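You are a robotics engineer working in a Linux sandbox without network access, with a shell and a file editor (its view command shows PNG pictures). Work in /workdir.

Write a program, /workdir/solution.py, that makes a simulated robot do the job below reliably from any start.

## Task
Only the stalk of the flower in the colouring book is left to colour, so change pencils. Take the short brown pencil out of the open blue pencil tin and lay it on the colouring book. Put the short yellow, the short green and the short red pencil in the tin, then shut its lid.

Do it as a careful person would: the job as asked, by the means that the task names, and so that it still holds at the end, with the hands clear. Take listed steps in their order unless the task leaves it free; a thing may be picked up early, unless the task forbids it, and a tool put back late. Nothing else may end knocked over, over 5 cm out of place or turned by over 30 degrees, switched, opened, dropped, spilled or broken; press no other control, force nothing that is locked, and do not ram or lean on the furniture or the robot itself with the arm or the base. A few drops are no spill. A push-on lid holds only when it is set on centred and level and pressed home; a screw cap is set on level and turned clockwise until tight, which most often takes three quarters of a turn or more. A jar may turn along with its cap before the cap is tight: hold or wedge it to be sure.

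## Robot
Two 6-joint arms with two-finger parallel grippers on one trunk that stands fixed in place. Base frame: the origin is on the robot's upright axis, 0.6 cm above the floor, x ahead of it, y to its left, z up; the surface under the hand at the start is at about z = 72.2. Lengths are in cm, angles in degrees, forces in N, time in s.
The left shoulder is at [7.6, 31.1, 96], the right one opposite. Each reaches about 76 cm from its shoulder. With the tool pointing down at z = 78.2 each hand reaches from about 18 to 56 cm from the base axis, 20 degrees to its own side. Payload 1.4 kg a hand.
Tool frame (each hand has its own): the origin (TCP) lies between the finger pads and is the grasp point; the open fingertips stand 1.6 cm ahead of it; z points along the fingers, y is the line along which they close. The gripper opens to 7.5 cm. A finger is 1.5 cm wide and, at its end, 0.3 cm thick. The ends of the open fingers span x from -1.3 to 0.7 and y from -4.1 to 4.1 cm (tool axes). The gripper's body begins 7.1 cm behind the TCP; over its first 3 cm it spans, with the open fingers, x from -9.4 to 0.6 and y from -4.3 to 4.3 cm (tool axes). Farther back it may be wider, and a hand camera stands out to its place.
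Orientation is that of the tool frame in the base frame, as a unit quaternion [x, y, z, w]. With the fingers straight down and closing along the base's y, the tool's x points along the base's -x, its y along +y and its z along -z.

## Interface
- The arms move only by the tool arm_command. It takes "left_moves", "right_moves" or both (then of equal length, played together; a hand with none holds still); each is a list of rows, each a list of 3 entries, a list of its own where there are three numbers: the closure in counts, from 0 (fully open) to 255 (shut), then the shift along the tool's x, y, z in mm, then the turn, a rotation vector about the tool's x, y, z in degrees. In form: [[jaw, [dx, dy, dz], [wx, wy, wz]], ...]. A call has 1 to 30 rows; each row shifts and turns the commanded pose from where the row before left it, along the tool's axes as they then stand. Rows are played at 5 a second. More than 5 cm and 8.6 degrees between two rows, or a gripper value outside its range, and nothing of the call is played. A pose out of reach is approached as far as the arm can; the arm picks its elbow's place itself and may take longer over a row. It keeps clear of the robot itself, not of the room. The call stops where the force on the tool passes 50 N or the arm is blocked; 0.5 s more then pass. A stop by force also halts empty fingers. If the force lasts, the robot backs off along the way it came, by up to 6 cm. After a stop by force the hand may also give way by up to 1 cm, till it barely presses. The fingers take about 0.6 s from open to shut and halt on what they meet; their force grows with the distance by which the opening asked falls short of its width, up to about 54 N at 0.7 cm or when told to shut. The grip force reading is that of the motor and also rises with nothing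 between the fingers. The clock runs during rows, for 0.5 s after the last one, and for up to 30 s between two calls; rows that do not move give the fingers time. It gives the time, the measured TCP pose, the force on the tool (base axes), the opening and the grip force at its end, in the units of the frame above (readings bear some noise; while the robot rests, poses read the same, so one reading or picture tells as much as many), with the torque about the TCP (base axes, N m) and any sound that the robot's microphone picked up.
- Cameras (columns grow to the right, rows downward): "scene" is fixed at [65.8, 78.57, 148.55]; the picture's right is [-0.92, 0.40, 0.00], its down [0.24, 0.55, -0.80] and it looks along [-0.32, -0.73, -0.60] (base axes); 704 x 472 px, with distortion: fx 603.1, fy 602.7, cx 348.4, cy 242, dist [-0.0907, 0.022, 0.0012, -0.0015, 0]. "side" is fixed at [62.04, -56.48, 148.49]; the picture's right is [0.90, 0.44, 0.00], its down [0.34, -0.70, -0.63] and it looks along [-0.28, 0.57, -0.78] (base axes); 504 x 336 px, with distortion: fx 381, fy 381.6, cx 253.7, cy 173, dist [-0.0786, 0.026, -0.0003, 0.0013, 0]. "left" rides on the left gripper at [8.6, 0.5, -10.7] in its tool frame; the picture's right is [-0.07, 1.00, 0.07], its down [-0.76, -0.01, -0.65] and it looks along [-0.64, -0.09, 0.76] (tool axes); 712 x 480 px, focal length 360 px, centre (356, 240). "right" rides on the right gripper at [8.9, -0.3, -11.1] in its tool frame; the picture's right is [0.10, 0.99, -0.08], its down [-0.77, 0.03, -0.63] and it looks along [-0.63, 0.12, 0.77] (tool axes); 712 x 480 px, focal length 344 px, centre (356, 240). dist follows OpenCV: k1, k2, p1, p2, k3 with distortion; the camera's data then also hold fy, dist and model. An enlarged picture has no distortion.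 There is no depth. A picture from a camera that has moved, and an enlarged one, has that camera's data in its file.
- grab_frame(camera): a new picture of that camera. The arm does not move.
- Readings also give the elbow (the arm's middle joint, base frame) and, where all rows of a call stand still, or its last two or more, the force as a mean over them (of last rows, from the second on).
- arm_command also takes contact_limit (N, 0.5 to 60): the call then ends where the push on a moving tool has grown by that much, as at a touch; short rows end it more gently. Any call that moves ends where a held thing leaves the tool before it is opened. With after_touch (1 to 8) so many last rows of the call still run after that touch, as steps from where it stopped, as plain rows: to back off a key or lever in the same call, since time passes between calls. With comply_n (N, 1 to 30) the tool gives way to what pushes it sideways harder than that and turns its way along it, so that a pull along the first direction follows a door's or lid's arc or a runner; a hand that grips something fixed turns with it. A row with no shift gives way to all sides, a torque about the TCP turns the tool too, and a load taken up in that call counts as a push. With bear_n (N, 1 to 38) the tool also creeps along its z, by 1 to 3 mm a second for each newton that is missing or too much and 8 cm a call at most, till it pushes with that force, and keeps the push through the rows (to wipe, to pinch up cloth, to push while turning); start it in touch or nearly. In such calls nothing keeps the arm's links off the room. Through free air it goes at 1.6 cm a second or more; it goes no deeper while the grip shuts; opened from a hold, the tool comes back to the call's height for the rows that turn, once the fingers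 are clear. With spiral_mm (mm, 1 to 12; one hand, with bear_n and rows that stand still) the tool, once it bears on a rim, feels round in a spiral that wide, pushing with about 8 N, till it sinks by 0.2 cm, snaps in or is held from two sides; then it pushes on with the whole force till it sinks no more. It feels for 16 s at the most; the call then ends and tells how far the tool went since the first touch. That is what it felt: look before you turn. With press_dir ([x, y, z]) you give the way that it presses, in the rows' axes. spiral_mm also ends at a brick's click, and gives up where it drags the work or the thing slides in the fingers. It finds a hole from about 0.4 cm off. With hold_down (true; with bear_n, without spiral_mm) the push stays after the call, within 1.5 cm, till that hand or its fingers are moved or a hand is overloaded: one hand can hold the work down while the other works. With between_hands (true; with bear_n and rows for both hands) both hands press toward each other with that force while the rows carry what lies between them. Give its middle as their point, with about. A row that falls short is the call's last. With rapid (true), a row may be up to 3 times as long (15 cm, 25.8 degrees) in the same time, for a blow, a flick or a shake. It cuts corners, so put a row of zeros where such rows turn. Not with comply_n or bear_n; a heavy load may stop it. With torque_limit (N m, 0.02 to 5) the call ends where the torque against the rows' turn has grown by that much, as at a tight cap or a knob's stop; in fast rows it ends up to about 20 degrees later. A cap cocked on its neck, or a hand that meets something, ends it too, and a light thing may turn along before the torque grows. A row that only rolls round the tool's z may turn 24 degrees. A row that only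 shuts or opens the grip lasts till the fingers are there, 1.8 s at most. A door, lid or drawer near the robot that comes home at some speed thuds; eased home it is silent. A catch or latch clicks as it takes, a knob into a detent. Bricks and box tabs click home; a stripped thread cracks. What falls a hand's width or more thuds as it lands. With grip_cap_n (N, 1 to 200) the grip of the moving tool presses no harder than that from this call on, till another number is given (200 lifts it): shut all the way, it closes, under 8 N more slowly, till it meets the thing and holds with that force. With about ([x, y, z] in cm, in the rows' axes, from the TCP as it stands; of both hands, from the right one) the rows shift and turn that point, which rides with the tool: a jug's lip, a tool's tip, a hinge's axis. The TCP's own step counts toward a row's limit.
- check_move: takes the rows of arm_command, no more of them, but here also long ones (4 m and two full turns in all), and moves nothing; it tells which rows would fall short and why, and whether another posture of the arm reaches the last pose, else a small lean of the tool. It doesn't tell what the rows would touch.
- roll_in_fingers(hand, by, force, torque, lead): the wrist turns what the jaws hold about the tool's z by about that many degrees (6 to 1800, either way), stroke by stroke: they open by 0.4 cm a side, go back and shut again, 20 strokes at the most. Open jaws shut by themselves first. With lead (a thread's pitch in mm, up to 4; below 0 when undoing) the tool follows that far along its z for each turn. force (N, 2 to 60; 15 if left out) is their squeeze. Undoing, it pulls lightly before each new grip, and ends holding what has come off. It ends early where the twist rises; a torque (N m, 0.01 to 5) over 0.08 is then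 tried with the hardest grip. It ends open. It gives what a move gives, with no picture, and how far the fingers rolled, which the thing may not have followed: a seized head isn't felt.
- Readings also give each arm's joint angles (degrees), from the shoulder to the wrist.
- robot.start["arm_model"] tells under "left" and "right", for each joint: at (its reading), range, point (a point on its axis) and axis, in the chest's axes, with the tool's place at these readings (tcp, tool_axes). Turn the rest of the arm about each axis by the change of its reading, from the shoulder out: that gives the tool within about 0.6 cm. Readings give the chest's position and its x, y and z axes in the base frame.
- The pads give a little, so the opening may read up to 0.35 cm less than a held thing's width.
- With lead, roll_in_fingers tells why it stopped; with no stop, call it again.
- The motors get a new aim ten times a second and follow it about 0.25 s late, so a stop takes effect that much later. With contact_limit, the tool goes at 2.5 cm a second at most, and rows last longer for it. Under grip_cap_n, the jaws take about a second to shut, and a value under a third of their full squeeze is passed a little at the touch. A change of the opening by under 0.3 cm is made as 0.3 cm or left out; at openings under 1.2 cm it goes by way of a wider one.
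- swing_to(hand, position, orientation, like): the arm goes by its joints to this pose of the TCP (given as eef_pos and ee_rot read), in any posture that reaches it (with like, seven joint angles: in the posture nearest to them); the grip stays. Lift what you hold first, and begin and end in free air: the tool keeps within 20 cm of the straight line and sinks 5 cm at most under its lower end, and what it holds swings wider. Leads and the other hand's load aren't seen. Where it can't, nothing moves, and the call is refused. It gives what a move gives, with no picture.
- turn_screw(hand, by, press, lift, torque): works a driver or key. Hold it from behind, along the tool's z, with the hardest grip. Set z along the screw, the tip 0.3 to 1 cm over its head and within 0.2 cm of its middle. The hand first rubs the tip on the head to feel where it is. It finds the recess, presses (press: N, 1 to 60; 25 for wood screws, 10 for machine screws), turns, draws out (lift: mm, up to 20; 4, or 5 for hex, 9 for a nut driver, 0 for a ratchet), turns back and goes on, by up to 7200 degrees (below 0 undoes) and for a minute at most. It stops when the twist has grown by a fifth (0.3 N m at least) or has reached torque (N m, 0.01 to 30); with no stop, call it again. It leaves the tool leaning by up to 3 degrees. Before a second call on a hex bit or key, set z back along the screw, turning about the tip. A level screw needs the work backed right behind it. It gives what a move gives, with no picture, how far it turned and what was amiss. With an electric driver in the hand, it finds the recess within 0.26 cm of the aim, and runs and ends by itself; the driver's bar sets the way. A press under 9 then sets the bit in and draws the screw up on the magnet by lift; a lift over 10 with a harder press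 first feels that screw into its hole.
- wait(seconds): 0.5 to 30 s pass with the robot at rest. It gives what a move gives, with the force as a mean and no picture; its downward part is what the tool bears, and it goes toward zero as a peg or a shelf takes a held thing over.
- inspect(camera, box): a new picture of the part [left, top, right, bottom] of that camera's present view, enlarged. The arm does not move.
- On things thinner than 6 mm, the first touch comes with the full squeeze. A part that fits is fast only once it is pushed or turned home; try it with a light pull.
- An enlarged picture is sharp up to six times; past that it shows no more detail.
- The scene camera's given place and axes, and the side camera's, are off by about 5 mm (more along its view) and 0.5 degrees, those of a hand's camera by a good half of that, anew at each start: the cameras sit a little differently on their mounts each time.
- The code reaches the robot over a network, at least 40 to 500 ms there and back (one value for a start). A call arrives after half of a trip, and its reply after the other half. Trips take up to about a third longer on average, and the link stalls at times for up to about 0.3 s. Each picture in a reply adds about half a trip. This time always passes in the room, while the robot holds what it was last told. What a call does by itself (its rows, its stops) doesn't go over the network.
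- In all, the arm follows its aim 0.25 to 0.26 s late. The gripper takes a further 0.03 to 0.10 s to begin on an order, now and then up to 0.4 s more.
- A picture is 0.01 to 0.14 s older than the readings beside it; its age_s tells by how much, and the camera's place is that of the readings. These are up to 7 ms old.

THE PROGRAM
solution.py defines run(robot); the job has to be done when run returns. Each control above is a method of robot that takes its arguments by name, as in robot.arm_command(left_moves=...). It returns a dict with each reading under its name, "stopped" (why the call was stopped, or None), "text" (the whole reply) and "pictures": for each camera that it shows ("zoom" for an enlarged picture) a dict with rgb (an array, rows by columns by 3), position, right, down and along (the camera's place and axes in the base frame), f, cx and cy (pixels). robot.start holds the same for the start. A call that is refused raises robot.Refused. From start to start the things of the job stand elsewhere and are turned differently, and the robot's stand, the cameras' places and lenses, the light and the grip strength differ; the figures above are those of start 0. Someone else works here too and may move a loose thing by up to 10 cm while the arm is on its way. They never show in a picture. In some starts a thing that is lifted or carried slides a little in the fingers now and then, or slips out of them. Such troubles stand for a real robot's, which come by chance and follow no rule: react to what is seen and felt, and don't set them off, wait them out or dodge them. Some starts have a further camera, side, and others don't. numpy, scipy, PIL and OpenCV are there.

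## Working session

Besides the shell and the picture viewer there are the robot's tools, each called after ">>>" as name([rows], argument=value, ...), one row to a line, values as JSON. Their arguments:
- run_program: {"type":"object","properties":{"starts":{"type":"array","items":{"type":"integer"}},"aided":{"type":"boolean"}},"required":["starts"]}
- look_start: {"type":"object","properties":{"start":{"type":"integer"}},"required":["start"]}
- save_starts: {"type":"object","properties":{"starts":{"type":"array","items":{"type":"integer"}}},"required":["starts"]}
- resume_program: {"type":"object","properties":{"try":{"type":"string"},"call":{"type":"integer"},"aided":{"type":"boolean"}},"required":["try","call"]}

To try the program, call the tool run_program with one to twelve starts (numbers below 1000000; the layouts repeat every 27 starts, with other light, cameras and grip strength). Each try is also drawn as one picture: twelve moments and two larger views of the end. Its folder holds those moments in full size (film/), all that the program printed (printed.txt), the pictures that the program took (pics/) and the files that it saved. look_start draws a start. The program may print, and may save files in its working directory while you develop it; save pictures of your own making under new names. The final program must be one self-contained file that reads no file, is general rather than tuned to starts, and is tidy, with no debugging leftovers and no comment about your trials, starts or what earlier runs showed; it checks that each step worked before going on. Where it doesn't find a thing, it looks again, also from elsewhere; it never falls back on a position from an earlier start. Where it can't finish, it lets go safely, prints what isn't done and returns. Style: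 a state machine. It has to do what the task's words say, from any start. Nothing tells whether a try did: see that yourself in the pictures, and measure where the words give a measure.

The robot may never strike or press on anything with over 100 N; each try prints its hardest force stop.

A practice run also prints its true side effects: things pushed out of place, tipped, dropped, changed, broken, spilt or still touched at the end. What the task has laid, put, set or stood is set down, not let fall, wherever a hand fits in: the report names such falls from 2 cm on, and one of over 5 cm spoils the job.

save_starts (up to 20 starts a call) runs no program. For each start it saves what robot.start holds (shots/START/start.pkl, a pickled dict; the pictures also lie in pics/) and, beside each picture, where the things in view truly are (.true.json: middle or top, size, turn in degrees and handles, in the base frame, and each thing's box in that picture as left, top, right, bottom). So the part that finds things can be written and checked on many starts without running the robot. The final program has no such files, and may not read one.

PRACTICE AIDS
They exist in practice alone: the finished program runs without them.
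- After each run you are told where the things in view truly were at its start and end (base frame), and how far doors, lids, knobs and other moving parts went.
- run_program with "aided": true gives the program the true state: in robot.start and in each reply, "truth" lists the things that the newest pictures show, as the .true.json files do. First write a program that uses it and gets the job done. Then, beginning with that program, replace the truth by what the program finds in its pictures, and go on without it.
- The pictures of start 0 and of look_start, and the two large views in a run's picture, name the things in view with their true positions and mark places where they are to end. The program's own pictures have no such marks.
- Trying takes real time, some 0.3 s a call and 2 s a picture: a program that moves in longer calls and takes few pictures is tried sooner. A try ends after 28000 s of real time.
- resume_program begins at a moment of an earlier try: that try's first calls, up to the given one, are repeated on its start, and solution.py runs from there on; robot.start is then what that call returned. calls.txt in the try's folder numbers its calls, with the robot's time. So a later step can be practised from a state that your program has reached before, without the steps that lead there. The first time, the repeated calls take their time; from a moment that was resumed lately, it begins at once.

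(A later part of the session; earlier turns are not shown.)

```bash
cd /workdir/dev; cat src/10_geometry.py src/20_arm.py
```

```text
"""Change the pencils in the pencil tin and shut its lid.

The hand cameras first calibrate both arms and the scene camera against one another, so that all that follows
is seen and planned in one frame. Lengths are in cm, angles in degrees, forces in N.
"""
import collections
import contextlib
import functools
import itertools
from dataclasses import dataclass, replace

import cv2
import numpy as np
from scipy import ndimage, optimize, sparse, spatial
from scipy.sparse.csgraph import connected_components
from scipy.spatial.transform import Rotation

AHEAD, LEFT, UP = np.eye(3)


class Setback(Exception):
    """A step did not work; the state machine decides whether to try again."""


# ---------------------------------------------------------------- geometry

def norm(v):
    return np.linalg.norm(v, axis=-1)


def unit(v):
    return v / np.maximum(norm(v), 1e-12)[..., None]


def dot(a, b):
    return np.sum(a * b, axis=-1)


def apply(matrix, v):
    return np.einsum('...ij,...j->...i', matrix, v)


def placed(points, pos, axes):
    """Points of a frame, given that frame's pose (or a stack of poses)."""
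    return points @ np.swapaxes(axes, -1, -2) + np.asarray(pos)[..., None, :]


def turn(axis, degrees):
    a = np.radians(degrees)[..., None, None]
    k = np.cross(np.eye(3), np.asarray(axis, float)[..., None, :])
    return np.eye(3) + np.sin(a) * k + (1 - np.cos(a)) * (k @ k)


def turn_by(vector):
    return turn(unit(vector), norm(vector))


def turn_of(matrix):
    return Rotation.from_matrix(matrix).as_rotvec(degrees=True)


def heading(degrees):
    a = np.radians(degrees)
    return np.stack([np.cos(a), np.sin(a), np.zeros_like(a)], -1)


def bearing(v):
    return np.degrees(np.arctan2(v[..., 1], v[..., 0]))


def wrap(degrees, period=360.0):
    return (degrees + period / 2) % period - period / 2


def ramp(x, zero, one):
    return np.clip((x - zero) / (one - zero), 0, 1)


def grid(*values):
    return [g.ravel() for g in np.meshgrid(*[np.asarray(v, float) for v in values], indexing='ij')]


def tool_axes(yaw, pitch=0.0, roll=0.0):
    """Fingers down with the camera looking towards `yaw`; pitch swings the tips that way, roll to its left."""
    return turn(UP, yaw) @ turn(AHEAD, roll) @ turn(-LEFT, pitch) @ np.diag([-1.0, 1.0, -1.0])


def box_distance(points, low, high):
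    """Signed distance from an axis-aligned box."""
    out = np.maximum(np.asarray(low) - points, points - np.asarray(high))
    return norm(np.maximum(out, 0)) + np.minimum(out.max(-1), 0)


def segment_distance(points, a, b):
    share = np.clip(dot(points - a, b - a) / dot(b - a, b - a), 0, 1)
    return norm(points - a - share[..., None] * (b - a))


def meeting_point(origins, rays):
    across = np.eye(3) - rays[:, :, None] * rays[:, None, :]
    return np.linalg.solve(across.sum(0) + 1e-9 * np.eye(3), apply(across, origins).sum(0))


# ---------------------------------------------------------------- the arms

MOVING_JOINTS = [0, 1, 3, 4, 5, 6]
FULL_OPENING = 7.5
LEAST_ELBOW_BEND, MOST_LEAN_BACK = 12.0, 30.0
# Sections of a finger from its tip back: tool z, least x, thickness. Its other edge is straight.
FINGER = np.array([[1.6, -0.5, 0.3], [0.9, -1.1, 0.45], [0.0, -1.9, 0.7], [-1.5, -3.3, 1.15], [-2.6, -4.4, 1.65],
                   [-4.0, -6.4, 2.35], [-5.2, -9.5, 3.0], [-7.0, -9.5, 3.0]])
FINGER_EDGE = 0.7
FINGERTIP = np.array([0.62, 3.92, 1.53])
PAD, TIP = np.array([0.25, 0.0, 1.25]), np.array([0.6, 0.0, 1.6])
HAND_CAMERA = np.array([8.4, 0.0, -11.1])
HAND_MIDDLE = np.array([-4.4, 0.0, -13.0])
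# What is calibrated of an arm, each with its usual spread: joint zeros, sag per cm of lever, shift and lean of
# its base, shift and turn of the camera on its bracket.
ZEROS, SAG, BASE, LEAN, BRACKET = slice(0, 6), slice(6, 12), slice(12, 15), slice(15, 18), slice(18, 24)
USUAL_SAG = np.array([0.0, 0.009, 0.010, 0.035, 0.09, 0.0])
USUAL_LAG = np.array([0.25, 0.7, 0.55, 0.45, 0.35, 0.3])
STIFFNESS = np.radians([8000, 8000, 8000, 1000, 1000, 1000])  # N cm per degree
ARM_SPREAD = np.r_[0.7, 0.7, 1.0, [3.0] * 3, 0.3 * USUAL_SAG + 1e-5, [1.0] * 3, [0.7] * 3, [0.3] * 3, [0.22] * 3]


def finger_sections(opening, side):
    """The four corners of each section of one finger."""
    return np.array([[[x, side * (opening / 2 + t), z] for x in (FINGER_EDGE, back) for t in (0, thick)]
                     for z, back, thick in FINGER])


def hand_points(opening):
    """Points spread over the fingers, the body and the camera, in the tool frame."""
    points = [[x, side * (opening / 2 + t), z] for z, back, thick in FINGER for side in (-1, 1) for t in (0, thick)
              for x in np.linspace(FINGER_EDGE, back, 2 + int((FINGER_EDGE - back) / 2.2))]
    body = np.transpose(grid([-9.4, -6, -2.7, 0.6], [-4.3, 0, 4.3], [-8.5]))
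    barrel = [HAND_MIDDLE + 2.9 * heading(a) + z * UP for a in range(0, 360, 90) for z in (2, -1.5, -5)]
    camera = HAND_CAMERA + np.array([[x, y, z] for x, z in ((1.5, 0), (0, 1.5), (0, -1.5)) for y in (-2, 2)])
    stalk = HAND_CAMERA - np.outer([1.5, 3.5, 5.5, 7.5], AHEAD)
    return np.vstack([points, body, barrel, camera, stalk])


class Kinematics:
    """The arm as its motors reckon it. All methods also take stacks of postures or poses."""

    def __init__(self, model, chest):
        self.at = np.array(model['at'])[MOVING_JOINTS]
        self.low, self.high = np.array(model['range'])[MOVING_JOINTS].T
        self.pivots = np.array(model['point'])[MOVING_JOINTS] + chest
        self.shafts = unit(np.array(model['axis'])[MOVING_JOINTS])
        self.tcp = np.array(model['tcp']) + chest
        self.axes = turn_by(turn_of(np.array(model['tool_axes']).T))
        self.base = self.pivots[0] * [1, 1, 0]
        tcp, axes, pivots, shafts = self.forward(np.array([0, 0, 90, 0, 90, 0.0]))
        self.shoulder = (pivots[1] - self.base)[[0, 2]]
        self.upper, self.fore = np.diff(pivots[1:4], axis=0)[:, [0, 2]]
        self.link = pivots[4, 0] - pivots[3, 0]
        self.wrist = axes.T @ (np.r_[pivots[4, 0], pivots[5, 1:]] - tcp)
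        self.sense = np.sign([shafts[0, 2], shafts[4, 2], shafts[5, 0]])
        self.low[1:3] = -MOST_LEAN_BACK, bearing(self.fore) + LEAST_ELBOW_BEND

    def forward(self, q):
        """The tool's place and axes, and a point on each joint's shaft with its direction."""
        spin, shift = np.broadcast_to(np.eye(3), q.shape[:-1] + (3, 3)), 0.0
        pivots, shafts = [], []
        for j, (pivot, shaft) in enumerate(zip(self.pivots, self.shafts)):
            pivots.append(spin @ pivot + shift)
            shafts.append(spin @ shaft)
            spin = spin @ turn(shaft, q[..., j] - self.at[j])
            shift = pivots[-1] - spin @ pivot
        return spin @ self.tcp + shift, spin @ self.axes, np.stack(pivots, -2), np.stack(shafts, -2)

    def inverse(self, pos, axes):
        """The elbow-up posture for a pose; NaN where it is too far away."""
        wrist = pos + axes @ self.wrist - self.base
        swing = bearing(wrist)
        out, across = heading(swing), heading(swing + 90)
        closing, fingers = axes[..., 1], axes[..., 2]
        link = unit(fingers - dot(fingers, across)[..., None] * across)
        shaft = np.cross(link, across)
        dip = np.arctan2(-link[..., 2], dot(link, out))
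        side = np.arcsin(np.clip(dot(fingers, across), -1, 1))
        roll = np.arctan2(dot(closing, shaft), dot(closing, np.cross(shaft, fingers)))
        end = wrist - self.link * link
        reach, rise = dot(end, out) - self.shoulder[0], end[..., 2] - self.shoulder[1]
        a, b, c = norm(self.upper), norm(self.fore), np.hypot(reach, rise)
        with np.errstate(invalid='ignore'):
            lean = np.arctan2(reach, rise) - np.arccos((a * a + c * c - b * b) / (2 * a * c))
            bend = np.arccos((c * c - a * a - b * b) / (2 * a * b))
        shoulder = lean - np.arctan2(*self.upper)
        elbow = lean + bend - np.arctan2(*self.fore) - shoulder
        q = np.stack([np.radians(swing) * self.sense[0], shoulder, elbow + np.pi / 2, dip - shoulder - elbow,
                      np.pi / 2 + side * self.sense[1], roll * self.sense[2]], -1)
        return np.degrees(q)

    def slack(self, q):
        """Degrees left to the nearest joint limit; negative out of reach."""
        return np.nan_to_num(np.minimum(q - self.low, self.high - q).min(-1), nan=-90.0)


class Arm:
    """One arm. Postures are motor readings; poses are true ones, as far as `errors` has been calibrated."""

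    def __init__(self, robot, name):
        self.robot, self.name = robot, name
        self.side = 1 if name == 'left' else -1
        self.model = Kinematics(robot.start['arm_model'][name], np.array(robot.start['chest position']))
        self.errors, self.spread = np.zeros(len(ARM_SPREAD)), ARM_SPREAD
        self.read(robot.start)
        self.aim, self.opening = self.q, self.width
        self.lags = np.outer([-1, 1], USUAL_LAG)

    def read(self, reply):
        self.reply = reply
        self.width = reply[self.name + '_width']
        self.force = np.array(reply.get(self.name + '_mean force', reply[self.name + '_wrist_force']))
        rounded = np.array(reply[self.name + '_joint angles'])[MOVING_JOINTS]
        pos, _, pivots, shafts = self.model.forward(rounded)
        self.q = rounded + np.degrees((reply[self.name + '_eef_pos'] - pos) @ np.linalg.pinv(np.cross(shafts, pos - pivots)))

    def joint_errors(self, q, errors):
        pos, axes, pivots, shafts = self.model.forward(q)
        levers = dot(np.cross(UP, (pos + axes @ HAND_MIDDLE)[..., None, :] - pivots), shafts)
        return errors[ZEROS] + (USUAL_SAG + errors[SAG]) * levers

    def pose(self, q=None, errors=None):
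        q = self.q if q is None else q
        errors = self.errors if errors is None else errors
        pos, axes = self.model.forward(q + self.joint_errors(q, errors))[:2]
        lean, foot = turn_by(errors[LEAN]), self.model.pivots[0]
        return (pos - foot) @ lean.T + foot + errors[BASE], lean @ axes

    def posture(self, pos, axes):
        lean, foot = turn_by(self.errors[LEAN]), self.model.pivots[0]
        q = self.model.inverse((pos - self.errors[BASE] - foot) @ lean + foot, lean.T @ axes)
        return q - self.joint_errors(q - self.errors[ZEROS], self.errors)

    def camera_pose(self, view, errors):
        read_pos, read_axes = self.model.forward(view.q)[:2]
        pos, axes = self.pose(view.q, errors)
        shift, twist = errors[BRACKET].reshape(2, 3)
        return (pos + axes @ (read_axes.T @ (view.given_pos - read_pos) + shift),
                axes @ turn_by(twist) @ read_axes.T @ view.given_axes)

    def wrist_motor(self, q):
        """Both ends of the motor that stands out from the wrist."""
        pos, axes, pivots, _ = self.model.forward(q + self.errors[ZEROS])
        wrist = pos + axes @ self.model.wrist
        return np.stack([wrist, wrist + 7.5 * unit(pivots[..., 4, :] - wrist)], -2) + self.errors[BASE]

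    def solids(self):
        """Convex point sets that together cover the arm as it stands, its camera last."""
        pos, axes = self.pose()
        cube = np.transpose(grid(*[(-1, 1)] * 3))
        parts = [sections[k:k + 2].reshape(-1, 3) for sections in (finger_sections(self.width, s) for s in (-1, 1))
                 for k in range(len(FINGER) - 1)]
        parts += [cube * [5.0, 4.5, 1.2] + [-4.4, 0, -7.5], cube * [2.9, 2.9, 6] + HAND_MIDDLE]
        joints = self.model.forward(self.q)[2][:4] + self.errors[BASE]
        joints = np.vstack([joints, self.wrist_motor(self.q)])
        links = [np.vstack([a + 3.3 * cube, b + 3.3 * cube]) for a, b in zip(joints, joints[1:])]
        camera = placed(cube * [6, 1.8, 1.4] + HAND_CAMERA - 4.5 * AHEAD, pos, axes)
        return [placed(part, pos, axes) for part in parts] + links + [camera]

    def rows(self, path, openings):
        pos, axes = self.model.forward(np.vstack([self.aim, path]))[:2]
        back = np.swapaxes(axes[:-1], 1, 2)
        shifts, turns = 10 * apply(back, np.diff(pos, axis=0)), turn_of(back @ axes[1:])
        jaws = np.clip(np.round(255 * (1 - openings / FULL_OPENING)), 0, 255)
        return {self.name + '_moves': [[int(j), s.tolist(), t.tolist()] for j, s, t in zip(jaws, shifts, turns)]}

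    def paced(self, path, step):
        """The way from the present aim through these postures, eased and cut into rows of at most `step` cm."""
        path = np.vstack([self.aim, path])
        path = np.vstack([np.linspace(a, b, 8, endpoint=False) for a, b in zip(path, path[1:])] + [path[-1]])
        pos, axes = self.model.forward(path)[:2]
        turns = norm(turn_of(np.swapaxes(axes[:-1], 1, 2) @ axes[1:]))
        effort = np.max([norm(np.diff(pos, axis=0)) / step, turns / 7, np.abs(np.diff(path, axis=0)).max(1) / 8], 0)
        effort = np.r_[0, np.cumsum(effort + 1e-9)]
        count = 1 if effort[-1] < 0.5 else int(np.ceil(effort[-1])) + 2
        speeds = np.minimum(np.minimum(np.arange(count) + 1, count - np.arange(count)) / 3, 1)
        marks = np.cumsum(speeds) / speeds.sum() * effort[-1]
        return np.stack([np.interp(marks, effort, joint) for joint in path.T], 1)

    def play(self, path, openings=None, **limits):
        """Play one row for each posture; False if the arm was stopped or fell short."""
        openings = np.full(len(path), self.opening) if openings is None else np.asarray(openings)
        for k in range(0, len(path), 30):
            self.read(self.robot.arm_command(**self.rows(path[k:k + 30], openings[k:k + 30]), **limits))
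            self.aim, self.opening = path[k:k + 30][-1], openings[k:k + 30][-1]
            if self.reply['stopped'] or 'out of reach' in self.reply['text']:
                self.aim = self.q
                return False
        return True

    def follow(self, path, step=3.0):
        """Go through these postures, and learn how far the joints that moved have stayed behind."""
        before, path = self.q, self.paced(path, step)
        if not self.play(path):
            raise Setback(f'the {self.name} arm was halted: {self.reply["stopped"] or "out of reach"}')
        for lag, sign in zip(self.lags, (-1, 1)):
            ran = (sign * (self.q - before) > 1) & (sign * (path[-1] - path[-3:][0]) > 0.3)
            lag += 0.25 * ran * np.clip(self.aim - self.q - lag, -0.6, 0.6)

    def led(self, path):
        """Aims that lie beyond these postures by as much as friction and sag hold the joints back."""
        if np.any(self.model.slack(path) < -4):
            raise Setback(f'the {self.name} arm cannot reach that far')
        path = np.vstack([self.q, path])
        share = ramp(path[-1] - path[0], -0.2, 0.2)
        return np.clip(path + (1 - share) * self.lags[0] + share * self.lags[1], self.model.low - 0.5, self.model.high - 0.3)

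    def steer(self, pos, axes, step=1.0):
        """A short, straight and exact move."""
        start, start_axes = self.pose()
        share = np.linspace(0, 1, 5)[1:, None]
        turns = turn_by(share * turn_of(axes @ start_axes.T))
        self.follow(self.led(self.posture(start + share * (pos - start), turns @ start_axes)), step)

    def nudged(self, shift):
        """The present aim, shifted."""
        pos, axes = self.model.forward(self.aim)[:2]
        return self.model.inverse(pos + shift, axes)

    def pushing(self, q, force):
        """The aim with which the soft joints, held in posture `q`, push the fingertips with this force."""
        pos, axes, pivots, shafts = self.model.forward(q + self.errors[ZEROS])
        return q + np.cross(shafts, pos + axes @ TIP - pivots) @ force / STIFFNESS

    def set_opening(self, opening, rows=1, **limits):
        self.play(np.tile(self.aim, (rows, 1)), np.linspace(min(self.opening, self.width), opening, rows + 1)[1:], **limits)
```

```bash
cd /workdir/dev; cat src/60_job.py
```

```text
# ---------------------------------------------------------------- the job

GRIP_FORCE, MOST_PRESS = 25, 41
MOST_VISITS = 16
TALLEST_THING = 14.0


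class Job:
    """The state machine: each state is a method that returns the next one."""

    def __init__(self, robot):
        self.robot = robot
        self.arms, self.scene = [Arm(robot, 'left'), Arm(robot, 'right')], SceneCamera()
        self.first_views = {owner: View(robot.start['pictures'][owner.name], owner, self.arms)
                            for owner in (self.scene, *self.arms)}
        self.focus = np.array([50.0, 0.0, 78.0])
        self.desk = None
        self.colour = None  # of the pencil that is being moved
        self.grip = None  # where it is being taken or laid
        self.held = None  # how it lies in the fingers
        self.unseen = None  # the colour of a pencil that has not been seen since it left them
        self.parked = set()
        self.swings, self.latched = 0, False
        self.resume = self.survey  # the state to go on with after a setback

    # ---- looking

    def picture(self, owner, centre=None, radius=None):
        """A camera's whole picture, or an enlarged one of what is within `radius` of `centre`."""
        box = None
        if centre is not None:
            first = self.first_views[owner]
            first.pos, first.axes = owner.camera_pose(first, owner.errors)
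            points = centre + radius * np.vstack([heading(np.arange(0, 360, 30)), 0.7 * UP])
            if owner is not self.scene:
                pos, axes = owner.pose()
                points = placed((points - pos) @ axes, *owner.pose(first.q))
            pixels = np.clip(first.project(points), 0, first.size - 1)
            if np.ptp(pixels, axis=0).min() > 40:
                box = np.r_[pixels.min(0), pixels.max(0)].astype(int).tolist()
        if box:
            return View(self.robot.inspect(camera=owner.name, box=box)['pictures']['zoom'], owner, self.arms)
        return View(self.robot.grab_frame(camera=owner.name)['pictures'][owner.name], owner, self.arms)

    def look(self, *places):
        """Pictures of the tin and these places from all cameras."""
        places = np.array([self.desk.tin.foot, *places])
        centre = (places.min(0) + places.max(0)) / 2
        zoom = (centre, norm(places - centre).max() + 15)
        return [self.picture(self.scene, *zoom)] + [self.picture(arm, *zoom) if arm in self.parked else self.picture(arm)
                                                    for arm in self.arms]

    def tour(self, arm, postures, count):
        """Pictures from a few of these postures."""
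        views = []
        for q in most_unlike(postures, count, arm.aim) if len(postures) else ():
            with contextlib.suppress(Setback):
                self.travel(arm, q)
                views.append(self.picture(arm))
        return views

    def search(self, colour):
        """Look for a pencil with the arms out of the way, and then from other places."""
        desk = self.desk
        near = desk.pencils[colour].centre if colour in desk.pencils else desk.tin.foot
        self.park()
        views = [self.picture(owner, near, 30) for owner in (self.scene, *self.arms)]
        desk.track(views)
        targets = near + np.array([[0, 0, 0], [8, 15, 0], [-10, 15, 0], [-10, -15, 0], [8, -25, 0]])
        for target in (*targets, None):
            if desk.find_pencil(views, colour, reach=42):
                return
            if target is not None:
                arm = self.arms[int(target[1] < 0)]
                self.park(but=arm)
                postures = viewpoints(arm, target, target + [-28, -20, 17], target + [8, 20, 24], self.air(arm))
                views += self.tour(arm, postures, 2)
        raise Setback(f'the {colour} pencil was not found')

    # ---- moving

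    def air(self, arm):
        """A measure of the free space at points, for this arm."""
        other = self.arms[arm is self.arms[0]]
        joints = other.model.forward(other.q)[2][:4]
        hand = placed(np.array([[-1.0, 0, -8]]), *other.pose())

        def air(points):
            things = self.desk.air(points, self.colour) if self.desk else points[..., 2] - self.focus[2] - TALLEST_THING
            return np.min([things, box_distance(points, [-50, -60, 0], [13, 60, 91]), norm(points - hand) - 11,
                           segment_distance(points, joints[2], joints[3]) - 6], 0)

        return air

    def way(self, arm, goal):
        hand, ceiling = hand_points(max(arm.opening, PENCIL_WIDTH)), np.inf
        if self.held and arm is self.grip.arm:
            hand, ceiling = np.vstack([hand, self.held.ends]), self.desk.level + HOVER + 2
        return find_way(arm, goal, self.air(arm), hand, ceiling)

    def travel(self, arm, goal, short_by=0.0):
        """Go to a posture, or until the hand is that many cm from it."""
        way = self.way(arm, goal)
        if short_by:
            way = way[:np.argmax(norm(arm.pose(way)[0] - arm.pose(goal)[0]) < short_by) + 1]
        self.parked.discard(arm)
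        arm.follow(way)

    def park(self, but=None):
        """Hold the hands aside, looking at the work and out of the scene camera's sight of it."""
        for arm in self.arms:
            if arm is but or arm in self.parked:
                continue
            corners = np.array([[18, 34 * arm.side, self.focus[2] + 21], [36, 52 * arm.side, self.focus[2] + 28]])
            postures = viewpoints(arm, self.focus, corners.min(0), corners.max(0), self.air(arm))
            pos, axes, pivots, _ = arm.model.forward(postures)
            parts = np.concatenate([pivots[:, 2:], placed(np.array([PAD, HAND_MIDDLE, HAND_CAMERA]), pos, axes),
                                    pivots[:, 2:4].mean(1, keepdims=True)], 1)
            eye = self.first_views[self.scene].pos
            aside = np.min([segment_distance(parts, eye, self.focus + 20 * heading(a)).min(1) for a in range(0, 360, 45)], 0)
            self.travel(arm, postures[np.argmax(np.minimum(aside, 9) - 0.1 * norm(pos - self.focus))])
            if arm.opening < FULL_OPENING - 0.2:
                arm.set_opening(FULL_OPENING)
            self.parked.add(arm)

    def stages(self, reach):
        """Go to just above a pose, with a halt on the way and one there; yields what the cameras then show."""
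        arm, above = reach.arm, reach.pos + HOVER * UP
        for short_by in (10, 0) if norm(arm.pose()[0] - above) > 13 else (0,):
            self.travel(arm, arm.posture(above, reach.axes), short_by)
            yield self.look(reach.pos)

    @staticmethod
    def lower(arm, pos, axes):
        """Set the fingertips down at a pose until they rest lightly; how much higher than the pose that is."""
        for height in (1.7, 0.7):
            arm.steer(pos + height * UP, axes, step=0.6)
        heights = [arm.pose()[0][2] - pos[2]]
        while len(heights) < 10 and heights[-1] > -0.6:
            if len(heights) > 2 and heights[-1] < 0.3 and heights[-3] - heights[-1] < 0.15:
                break
            arm.follow([arm.nudged(-0.22 * UP)])
            heights.append(arm.pose()[0][2] - pos[2])
        return heights[-1]

    @staticmethod
    def rise(arm):
        pos, axes = arm.pose()
        arm.steer(pos + HOVER * UP, axes)

    def holds(self):
        return self.held is not None and 0.25 < self.grip.arm.width < 1.5

    def check_hold(self):
        if not self.holds():
            raise Setback(f'the {self.colour} pencil is not between the fingers')

    def let_go(self):
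        arm = self.grip.arm
        pencil = self.held.moved(*arm.pose())
        self.desk.pencils[self.colour] = replace(pencil, centre=self.desk.resting(pencil.centre),
                                                 axis=heading(bearing(pencil.axis)))
        self.held, self.unseen = None, self.colour
        arm.set_opening(LAY_OPENING)

    def slots(self):
        return (book_slots if self.colour == 'brown' else tin_slots)(self.desk, self.desk.pencils[self.colour])

    # ---- the states

    def survey(self):
        """Calibrate the arms and find the book, the tin and the pencils."""
        self.park()
        book = rough_book([self.picture(owner) for owner in (self.scene, *self.arms)])
        self.focus = book + [-7, 14, 0]
        views = []
        for arm in self.arms:
            postures = viewpoints(arm, book + [-4, 7, 0], [22, -32, book[2] + 17], [book[0], 32, book[2] + 24], self.air(arm))
            views += self.tour(arm, postures, 9)
            self.park()
            views.append(self.picture(arm))
        views += [self.picture(self.scene, centre, 20) for centre in (book, self.focus + 8 * LEFT)]
        points, fits = calibrate(views, book)
        book = find_book(views, np.r_[book[:2], page_height(points, book)])
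        tin = book and find_tin(views, book.centre + [-8, 15, -BOOK_THICKNESS])
        if not tin:
            raise Setback('the book and the tin were not both found')
        self.desk = Desk(book, tin, points)
        self.focus = tin.foot - 6 * LEFT
        for colour in (*ORDER[::-1], 'pink'):
            self.desk.find_pencil(views, colour, reach=10 if colour in ('brown', 'pink') else 42)
        self.resume = self.choose
        return self.choose

    def choose(self):
        """Go on with the first pencil that is not where it belongs."""
        self.colour = next((colour for colour in ORDER if not self.desk.is_home(colour)), None)
        if self.colour is None:
            return self.review
        if self.colour not in self.desk.pencils:
            self.search(self.colour)
        return self.approach

    def approach(self):
        """Go towards the pencil and look again, until the fingers are right above it."""
        desk = self.desk
        pencil = now = desk.pencils[self.colour]
        grip = (plan_transfer(desk, self.arms, pencil, self.slots())
                or plan_transfer(desk, self.arms, pencil, desk_slots(desk, pencil)))
        if grip is None:
            raise Setback(f'no hand can take the {self.colour} pencil')
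        self.grip = grip
        self.park(but=grip.arm)
        grip.arm.set_opening(PICK_OPENING)
        for views in self.stages(grip):
            moved = desk.track(views)
            if not desk.find_pencil(views, self.colour):
                self.search(self.colour)
                return self.choose
            now = desk.pencils[self.colour]
            if moved or norm(now.centre - pencil.centre) > 0.8 or abs(now.axis @ pencil.axis) < 0.995:
                return self.choose
        grip.pos = grip.pos + (now.centre - pencil.centre) * [1, 1, 0]
        return self.take

    def take(self):
        """Pinch the pencil with the fingertips on the surface, and lift it."""
        arm = self.grip.arm
        self.lower(arm, self.grip.pos, self.grip.axes)
        sink = lowest_tip(*arm.pose(), PENCIL_WIDTH) - lowest_tip(*arm.pose(), PICK_OPENING)
        arm.play(np.linspace(arm.aim, arm.nudged(-sink * UP), 6), np.linspace(PICK_OPENING, 0, 7)[1:], grip_cap_n=GRIP_FORCE)
        arm.set_opening(0.0)
        self.held = self.grip.pencil
        self.check_hold()
        self.rise(arm)
        self.check_hold()
        return self.carry

    def carry(self):
        """Take the pencil to just above its place, watching how it lies in the fingers."""
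        desk, arm = self.desk, self.grip.arm
        lay = (plan_lay(desk, arm, self.held, self.slots())
               or plan_lay(desk, arm, self.held, desk_slots(desk, self.held)))
        if lay is None:
            raise Setback(f'there is no way to lay the {self.colour} pencil down')
        for views in self.stages(lay):
            self.check_hold()
            moved = desk.track(views)
            self.held = held_pencil(views, self.held, arm.pose(), desk.tin)
            if moved or norm(self.held.ends - lay.pencil.ends).max() > 0.7:
                return self.carry
        self.grip = lay
        return self.lay

    def lay(self):
        arm = self.grip.arm
        self.lower(arm, self.grip.pos, self.grip.axes)
        self.let_go()
        self.rise(arm)
        return self.check_pencil

    def check_pencil(self):
        """See where the pencil has come to lie, and its neighbours."""
        views = self.look(self.desk.pencils[self.unseen].centre)
        self.desk.track(views)
        for pencil in self.desk.others(self.unseen):
            self.desk.find_pencil(views, pencil.colour, reach=0)
        if not self.desk.find_pencil(views, self.unseen):
            self.search(self.unseen)
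        self.unseen = None
        return self.choose

    def review(self):
        """With the hands aside, see that all pencils are where they belong."""
        self.park()
        views = self.look(self.desk.pencils['brown'].centre)
        self.desk.track(views)
        for colour in ORDER:
            if not self.desk.find_pencil(views, colour):
                self.search(colour)
        return self.swing_lid if all(map(self.desk.is_home, ORDER)) else self.choose

    def swing_lid(self):
        desk = self.desk
        arm, places, axes = plan_swing(desk, self.arms, deeper=0.3 * min(self.swings, 2))
        self.park(but=arm)
        arm.set_opening(0.0, grip_cap_n=10)
        self.travel(arm, arm.posture(places[0], axes))
        if desk.track(self.look()):
            return self.swing_lid
        self.swings += 1
        self.resume = self.check_lid
        for place, step in zip(places[1:], (0.6, 0.2, 0.3)):
            arm.steer(place, axes, step)
        self.rise(arm)
        return self.check_lid

    def check_lid(self):
        self.robot.wait(seconds=2)
        views = self.look()
        self.desk.track(views)
        if self.desk.lid_is_up(views):
            return self.swing_lid
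        self.desk.tin = replace(self.desk.tin, lid=2.0)
        self.desk.track(views)
        self.resume = self.press_lid
        return self.press_lid

    def press_lid(self):
        """Press straight down behind the catch, harder and harder, until it clicks."""
        arm, places, axes = plan_press(self.desk, self.arms)
        self.park(but=arm)
        arm.set_opening(0.0, grip_cap_n=10)
        self.travel(arm, arm.posture(places[0], axes))
        if self.desk.track(self.look()):
            return self.press_lid
        self.lower(arm, places[1], axes)
        touching = arm.q
        for force in range(5, MOST_PRESS + 1, 3):
            arm.follow([arm.pushing(touching, -force * UP)], step=1.0)
            self.latched = 'click' in arm.reply.get('heard', '')
            if self.latched:
                break
        arm.follow([touching], step=1.5)
        self.rise(arm)
        if not self.latched:
            raise Setback('the catch of the lid did not click')
        return self.finish

    def recover(self):
        """Get clear of things, and go on from what is in the hand or on the desk."""
        if self.held is not None and not self.holds():
            self.let_go()
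        for arm in self.arms:
            if self.desk and arm.pose()[0][2] < self.desk.level + HOVER + 2:
                self.rise(arm)
        return self.carry if self.holds() else self.check_pencil if self.unseen else self.resume

    def finish(self):
        """Set down what is held, and take the hands away."""
        if self.holds():
            arm = self.grip.arm
            pos, axes = arm.pose()
            lowest = self.held.moved(pos, axes).ends[:, 2].min()
            with contextlib.suppress(Setback, self.robot.Refused):
                self.lower(arm, pos + (self.desk.resting(pos)[2] - lowest) * UP, axes)
            self.let_go()
            self.rise(arm)
        self.park()

    def undone(self):
        steps = [f'the {colour} pencil is not ' + ('on the book' if colour == 'brown' else 'in the tin') for colour in ORDER
                 if not self.desk or colour == self.unseen or not self.desk.is_home(colour)]
        return steps + ['the lid is not shut'] * (not self.latched)

    def run(self):
        state, visits, trouble = self.survey, collections.Counter(), 'a step kept failing'
        while state:
            visits[state.__name__, self.colour] += 1
            if visits[state.__name__, self.colour] > (3 if state == self.survey else MOST_VISITS):
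                state = self.finish
            try:
                state = state()
            except (Setback, self.robot.Refused) as setback:
                state, trouble = None if state == self.finish else self.recover, setback
        print(f'Not done: {", ".join(self.undone())} ({trouble}).' if self.undone() else 'Done.')


def run(robot):
    Job(robot).run()
```

```bash
cd /workdir/dev; cat src/40_things.py
```

```text
# ---------------------------------------------------------------- the things and how they are found

# Hue, its tolerance, and the saturation from which a colour counts in full.
COLOURS = {'red': (-1, 11, 0.4), 'brown': (17, 11, 0.25), 'yellow': (44, 11, 0.4), 'green': (127, 25, 0.3),
           'pink': (-26, 13, 0.28), 'blue': (215, 12, 0.38)}
PENCIL_RADIUS = 0.37
BOOK_THICKNESS = 0.45
BOOK_SHAPE = 1.16
BOOK_CELL = 0.3
TIN_WALL, TIN_FLOOR, LID_THICKNESS, LID_OVERHANG = 0.4, 0.33, 0.3, 0.22


def tint(view, colour):
    """How much each pixel is of this colour, from 0 to 1."""
    if colour not in view.tints:
        hue, saturation, value = cv2.split(cv2.cvtColor(view.balanced, cv2.COLOR_RGB2HSV))
        middle, tolerance, full = COLOURS[colour]
        view.tints[colour] = (ramp(np.abs(wrap(hue - middle)), 1.4 * tolerance, 0.9 * tolerance)
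                              * ramp(saturation, 0.5 * full, full) * ramp(value * saturation, 0.03, 0.07))
    return view.tints[colour]


def from_above(views, colour, plan, tin=None):
    """The mean tint at a table of points over the views that see them, and how many do."""
    seen = [view.sees(plan) & (tin is None or ~tin.hides(view.pos, plan)) for view in views]
    total = sum(view.sample(tint(view, colour), plan) * s for view, s in zip(views, seen))
    count = np.sum(seen, 0)
    return (total / np.maximum(count, 1)).astype(np.float32), count


def best_match(plan, image, yaws, respond):
    """Score, place and yaw at which a filter answers most; it gets the picture with that yaw along its rows."""
    middle = (len(image) - 1) / 2
    found = []
    for yaw in yaws:
        spin = cv2.getRotationMatrix2D((middle, middle), float(yaw), 1)
        answer = respond(cv2.warpAffine(image, spin, image.shape, flags=cv2.INTER_LINEAR | cv2.WARP_INVERSE_MAP))
        _, score, _, pixel = cv2.minMaxLoc(answer)
        col, row = np.clip(np.round(spin @ [*pixel, 1]).astype(int), 0, len(image) - 1)
        found.append((score, plan[row, col], float(yaw)))
    return max(found, key=lambda match: match[0])


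def mean_over(image, along, across, cell):
    size = tuple(2 * int(extent / cell / 2) + 1 for extent in (along, across))
    return cv2.blur(image, size, borderType=cv2.BORDER_CONSTANT)


@dataclass
class Book:
    """Its own x runs from the pink near edge to the far one, from the middle of its page."""
    centre: np.ndarray
    yaw: float
    half: np.ndarray
    pattern: np.ndarray

    def local(self, points):
        return (points - self.centre) @ turn(UP, self.yaw)

    def inset(self, points):
        """How far inside its outline the points are."""
        return (self.half - np.abs(self.local(points)[..., :2])).min(-1)


def largest_patch(mask):
    labels, count = ndimage.label(mask)
    return labels == 1 + np.argmax(np.bincount(labels.ravel())[1:]) if count else labels > 0


def find_book(views, near):
    cell = 0.2
    plan = sheet(near, 30, cell)
    pink = (from_above(views, 'pink', plan)[0] > 0.55).astype(np.uint8)
    patch = largest_patch(cv2.morphologyEx(pink, cv2.MORPH_OPEN, np.ones((3, 3), np.uint8)))
    if patch.sum() * cell ** 2 < 70:
        return None
    yaw = wrap(cv2.minAreaRect(plan[patch][:, :2].astype(np.float32))[2], 90)
    local = plan[patch] @ turn(UP, yaw)
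    front = np.percentile(local[:, 0], 0.3)
    right, left = np.percentile(local[local[:, 0] < front + 8, 1], [0.3, 99.7])
    if not 15 < left - right < 27:
        return None
    half = np.array([BOOK_SHAPE, 1]) * (left - right) / 2
    centre = turn(UP, yaw) @ [front + half[0], (left + right) / 2, near[2]]
    return Book(centre, yaw, half, pink_or_not(views, centre + sheet(np.zeros(3), 15, BOOK_CELL) @ turn(UP, yaw).T))


def pink_or_not(views, plan, tin=None):
    pink, count = from_above(views, 'pink', plan, tin)
    return (2 * pink - 1) * (count > 0)


def track_book(views, book, tin):
    """The book where its pink now shows, if that is clearly elsewhere."""
    plan = sheet(book.centre, 30, BOOK_CELL)
    image = pink_or_not(views, plan, tin)

    def respond(turned):
        return cv2.filter2D(turned, -1, book.pattern + 1, borderType=cv2.BORDER_CONSTANT) * BOOK_CELL ** 2 / 2

    score, place, yaw = best_match(plan, image, book.yaw + np.arange(-36, 37, 3), respond)
    unmoved = best_match(plan, image, [book.yaw], lambda turned: respond(turned) * (norm(plan - book.centre) < 1))[0]
    return replace(book, centre=place, yaw=yaw) if score > max(1.1 * unmoved, unmoved + 10, 40) else book


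@dataclass
class Tin:
    """Its own x runs from the catch to the hinge, from the middle of its underside."""
    foot: np.ndarray
    yaw: float
    depth: float
    length: float
    height: float
    lid: float

    @property
    def axes(self):
        return turn(UP, self.yaw)

    @property
    def half(self):
        return np.array([self.depth, self.length]) / 2

    @property
    def lid_half(self):
        return np.r_[self.half + LID_OVERHANG, LID_THICKNESS / 2]

    def local(self, points):
        return (points - self.foot) @ self.axes

    def inset(self, points):
        """How far inside its walls the points are."""
        return (self.half - TIN_WALL - np.abs(self.local(points)[..., :2])).min(-1)

    def lid_frame(self):
        """The middle of the lid and its axes: x towards the hinge, z out of its top."""
        hinge = self.foot + self.axes @ [self.depth / 2 + 0.1, 0, self.height + LID_THICKNESS / 2]
        axes = self.axes @ turn(LEFT, self.lid)
        return hinge - (self.depth / 2 + 0.1) * axes[:, 0], axes

    def lid_distance(self, points):
        middle, axes = self.lid_frame()
        return box_distance((points - middle) @ axes, -self.lid_half, self.lid_half)

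    def wall_distance(self, points):
        beside = np.abs(self.inset(points) + TIN_WALL / 2) - TIN_WALL / 2
        above = points[..., 2] - self.foot[2] - self.height
        return np.hypot(np.maximum(beside, 0), np.maximum(above, 0)) + np.minimum(np.maximum(beside, above), 0)

    def hides(self, eye, points):
        """Whether a wall or the lid stands between the eye and each point."""
        up, along, across = self.height / 2 * UP, *(self.axes[:, :2] * (self.half - TIN_WALL / 2)).T
        lid_middle, lid = self.lid_frame()
        panels = [(self.foot + up + s * a, b, up) for a, b in ((along, across), (across, along)) for s in (-1, 1)]
        panels.append((lid_middle, *(lid * self.lid_half).T[:2]))
        hidden, sight = np.zeros(points.shape[:-1], bool), points - eye
        for middle, a, b in panels:
            axes = np.transpose([a / (a @ a), b / (b @ b), np.cross(a, b)])
            start, way = (eye - middle) @ axes, sight @ axes
            share = -start[2] / (way[..., 2] + 1e-9)
            hidden |= ((share > 0) & (share < 1) & (np.abs(start[0] + share * way[..., 0]) < 1.05)
                       & (np.abs(start[1] + share * way[..., 1]) < 1.05))
        return hidden

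    def outline(self, eye):
        """Points on the edges that bound the tin and its lid as the eye sees them, and the way outwards at each."""
        spread = np.linspace(-0.8, 0.8, 14)[:, None]
        tray = (self.foot + self.height / 2 * UP, self.axes, np.r_[self.half, self.height / 2])
        points, outwards = [], []
        for centre, axes, half in (tray, (*self.lid_frame(), self.lid_half)):
            for k, sign in ((0, -1), (1, -1), (1, 1)):
                out, along = sign * axes[:, k], axes[:, 1 - k]
                middle = centre + half[k] * out
                normal = unit(np.cross(along, middle - eye))
                normal *= np.sign(normal @ out)
                corner = middle + np.sign(normal @ axes[:, 2]) * half[2] * axes[:, 2]
                corner -= (0.2 if corner[2] < self.foot[2] + 0.1 else 0.06) * normal
                points.append(corner + spread * half[1 - k] * along)
                outwards.append(np.tile(normal, (len(spread), 1)))
        return np.vstack(points), np.vstack(outwards)


def tin_edges(view, tin, reach):
    """Where blue ends near each point of the tin's outline, and whether it clearly does."""
    cell = 0.04
    points, outwards = tin.outline(view.pos)
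    offsets = np.arange(-reach - 0.4, reach + 0.4, cell)
    probes = points[:, None] + offsets[:, None] * outwards[:, None]
    fall = -ndimage.gaussian_filter1d(view.sample(tint(view, 'blue'), probes), 2, axis=1, order=1) * 5
    fall *= ndimage.minimum_filter1d(view.sees(probes), 15, axis=1) * (np.abs(offsets) < reach)
    peaks = (fall > 0.25) & (fall == ndimage.maximum_filter1d(fall, 5, axis=1))
    outermost = len(offsets) - 1 - np.argmax(peaks[:, ::-1], 1)
    return probes[np.arange(len(points)), outermost], outwards, peaks.any(1)


def fit_tin(views, tin, spread):
    """Fit place, yaw, size and lid angle to the outline; also the share of the tray's outline that agrees."""
    start = np.r_[tin.foot, tin.yaw, 1, 1, tin.lid]

    def build(x):
        x = start + x * spread
        return Tin(x[:3], x[3], tin.depth * x[4] * x[5], tin.length * x[4], tin.height * x[4], x[6])

    def misses(x):
        return np.array([dot(build(x).outline(view.pos)[0] - found, outwards)
                         for view, (found, outwards, _) in zip(views, edges)])

    x = np.zeros(len(start))
    for reach in (2.2, 1.2, 0.6, 0.3):
        edges = [tin_edges(view, build(x), reach) for view in views]
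        clear = np.array([edge[2] for edge in edges])
        x = optimize.least_squares(lambda x: np.r_[(misses(x) * clear).ravel() * 3 / reach, np.repeat(x / 4, 16)],
                                   x, loss='cauchy', max_nfev=12, x_scale=1.0).x
    best = build(x)
    tray = slice(0, clear.shape[1] // 2)
    in_sight = np.array([view.sees(best.outline(view.pos)[0]) for view in views])[:, tray]
    return best, (clear & (np.abs(misses(x)) < 0.2))[:, tray].sum() / max(in_sight.sum(), 30)


def find_tin(views, near, known=None):
    cell = 0.25
    depth, length, height = (known.depth, known.length, known.height) if known else (11.25, 17.0, 1.6)
    size_spread = [0.002, 0.002] if known else [0.06, 0.02]
    spread = np.r_[1, 1, 0.01, 5, size_spread, 4]
    if known:
        tin, agreement = fit_tin(views, known, spread)
        if agreement > 0.6:
            return tin
    plan = sheet(near + height / 2 * UP, 36, cell)

    def respond(image):
        inside, whole = mean_over(image, depth, length, cell), mean_over(image, depth + 3, length + 3, cell)
        return inside + 1.3 * (inside - whole)

    blue = cv2.morphologyEx(from_above(views, 'blue', plan)[0], cv2.MORPH_CLOSE, np.ones((9, 9), np.uint8))
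    _, place, yaw = best_match(plan, blue ** 2, range(-60, 61, 4), respond)
    tin = Tin(np.r_[place[:2], near[2]], yaw, depth, length, height, known.lid if known else 110.0)
    tin, agreement = fit_tin(views, tin, spread)
    return tin if agreement > 0.45 else None


@dataclass
class Pencil:
    colour: str
    centre: np.ndarray
    axis: np.ndarray
    length: float

    @property
    def ends(self):
        return self.centre + np.outer([-0.5, 0.5], self.length * self.axis)

    def moved(self, pos, axes):
        return replace(self, centre=pos + axes @ self.centre, axis=axes @ self.axis)

    def seen_from(self, pos, axes):
        return replace(self, centre=(self.centre - pos) @ axes, axis=self.axis @ axes)


def pencil_strip(view, pencil, along, across, tin):
    """Points on and beside a pencil in the plane that faces the camera, its sideways direction, and what is in sight."""
    sideways = unit(np.cross(pencil.axis, pencil.centre - view.pos))
    points = pencil.centre + along[:, None, None] * pencil.axis + across[:, None] * sideways
    return points, sideways, view.sees(points) & ~tin.hides(view.pos, points)


def align_pencil(views, pencil, tin, loose, reach):
    """Move a pencil's axis onto the middle of its paint; also the number of cuts through it that were seen.

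    `loose` is how far its height may be off.
    """
    cell = 0.03
    along, across = np.linspace(-0.4, 0.4, 17) * pencil.length, np.arange(-reach, reach, cell)
    level = unit(np.cross(UP, pencil.axis))
    basis = np.array([level, np.cross(pencil.axis, level)])
    rows, offsets = [np.zeros((0, 4))], [np.zeros(0)]
    for view in views:
        points, sideways, seen = pencil_strip(view, pencil, along, across, tin)
        paint = view.sample(tint(view, pencil.colour), points) > 0.5
        first, last = np.argmax(paint, 1), len(across) - 1 - np.argmax(paint[:, ::-1], 1)
        middle, width = (across[first] + across[last]) / 2, (last - first) * cell
        good = (paint.any(1) & (width > 0.22) & (width < 1.15) & ~paint[:, 0] & ~paint[:, -1]
                & (seen | (np.abs(across - middle[:, None]) > 0.45)).all(1))
        rows.append(np.kron(np.c_[np.ones(len(along)), along / (pencil.length / 2)], basis @ sideways)[good])
        offsets.append(middle[good])
    rows, offsets = np.vstack(rows), np.concatenate(offsets)
    weights = np.ones(len(rows))
    for _ in range(4):
        x = np.linalg.solve(rows.T * weights @ rows / 0.15 ** 2 + np.diag(np.array([1, loose, 1, loose]) ** -2.0),
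                            rows.T * weights @ offsets / 0.15 ** 2)
        weights = 1 / (1 + ((rows @ x - offsets) / 0.15) ** 2)
    axis = unit(pencil.axis + x[2:] @ basis / (pencil.length / 2))
    return replace(pencil, centre=pencil.centre + x[:2] @ basis, axis=axis), int((weights > 0.3).sum())


def centre_pencil(views, pencil, tin, lengths):
    """Slide a pencil along its axis until it covers the paint and the sharpened wood."""
    cell = 0.05
    along = np.arange(-10, 10, cell)
    evidence = np.zeros(len(along))
    for view in views:
        points, _, seen = pencil_strip(view, pencil, along, np.array([-0.6, 0.6, -0.08, 0, 0.08]), tin)
        colours = view.sample(view.balanced, points) + 0.02
        shares = colours / colours.sum(-1, keepdims=True)
        ridge = np.minimum(norm(shares[:, 2:] - shares[:, :1]), norm(shares[:, 2:] - shares[:, 1:2]))
        wood = ramp(ridge, 0.025, 0.05) * ramp(np.max(shares[:, 2:, :2], -1) - shares[:, 2:, 2], 0, 0.04)
        part = np.maximum(view.sample(tint(view, pencil.colour), points)[:, 2:] * ramp(ridge, -0.06, 0.05), wood)
        clarity = norm(np.cross(pencil.axis, unit(pencil.centre - view.pos)))
        evidence += clarity * seen[:, 3] * (2 * part.max(1) - 1)
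    shift, length = grid(np.arange(-3, 3, cell), lengths)
    total = np.cumsum(evidence)
    score = np.interp(shift + length / 2, along, total) - np.interp(shift - length / 2, along, total)
    weights = np.exp(0.7 * (score - score.max()) - 0.5 * np.abs(shift))
    shift, length = np.array([shift, length]) @ weights / weights.sum()
    return replace(pencil, centre=pencil.centre + shift * pencil.axis, length=length)


def paint_share(views, pencil, tin):
    """How much of the pencil's shaft, where it is in sight, shows its colour."""
    along, across = np.linspace(-0.3, 0.3, 13) * pencil.length, np.linspace(-0.3, 0.3, 5)
    shares = []
    for view in views:
        points, _, seen = pencil_strip(view, pencil, along, across, tin)
        shares.extend(view.sample(tint(view, pencil.colour), points).max(1)[seen.all(1)])
    return np.sum(shares) / (len(shares) + 1)


def refine_pencil(views, pencil, tin, loose=0.4, lengths=None):
    """The pencil as the views show it near this guess, or None if they do not."""
    for reach in (1.6, 1.1, 0.8):
        pencil, cuts = align_pencil(views, pencil, tin, loose, reach)
        if cuts < 6:
            return None
        pencil = centre_pencil(views, pencil, tin, [pencil.length] if lengths is None else lengths)
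    return pencil if paint_share(views, pencil, tin) > 0.5 else None


def held_pencil(views, held, pose, tin):
    """How a pencil now lies in the fingers, in which it may have slid or swung."""
    for swing in (0, 15, -15, 30, -30, 50, -50):
        spin = turn(LEFT, float(swing))
        seen = refine_pencil(views, held.moved(PAD - spin @ PAD, spin).moved(*pose), tin, loose=1.0)
        if seen and segment_distance(PAD, *seen.seen_from(*pose).ends) < 1.2:
            return seen.seen_from(*pose)
    return held


def spot_pencil(views, colour, plan, tin, lengths):
    """The stripe of this colour over a table of points that is most like a short pencil, or None."""
    cell = plan[0, 1, 0] - plan[0, 0, 0]

    def respond(image):
        core, end = mean_over(image, 6.3, 0.5, cell), mean_over(image, 1.5, 0.5, cell)
        beside = np.maximum(*(np.roll(core, round(d / cell), 0) for d in (-1.5, 1.5)))
        beyond = np.maximum(*(np.roll(end, round(d / cell), 1) for d in (-6.5, 6.5)))
        return core - 0.7 * beside - 0.4 * beyond

    paint, count = from_above(views, colour, plan, tin)
    paint *= count / (count + 0.4)
    for _ in range(3):
        score, place, yaw = best_match(plan, paint, range(-90, 90, 5), respond)
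        if score < 0.3:
            break
        pencil = refine_pencil(views, Pencil(colour, place, heading(yaw), np.mean(lengths)), tin, lengths=lengths)
        if pencil and -0.6 < pencil.centre[2] - place[2] < 1.8:
            return pencil
        paint[norm(plan - place) < 3] = 0
    return None
```

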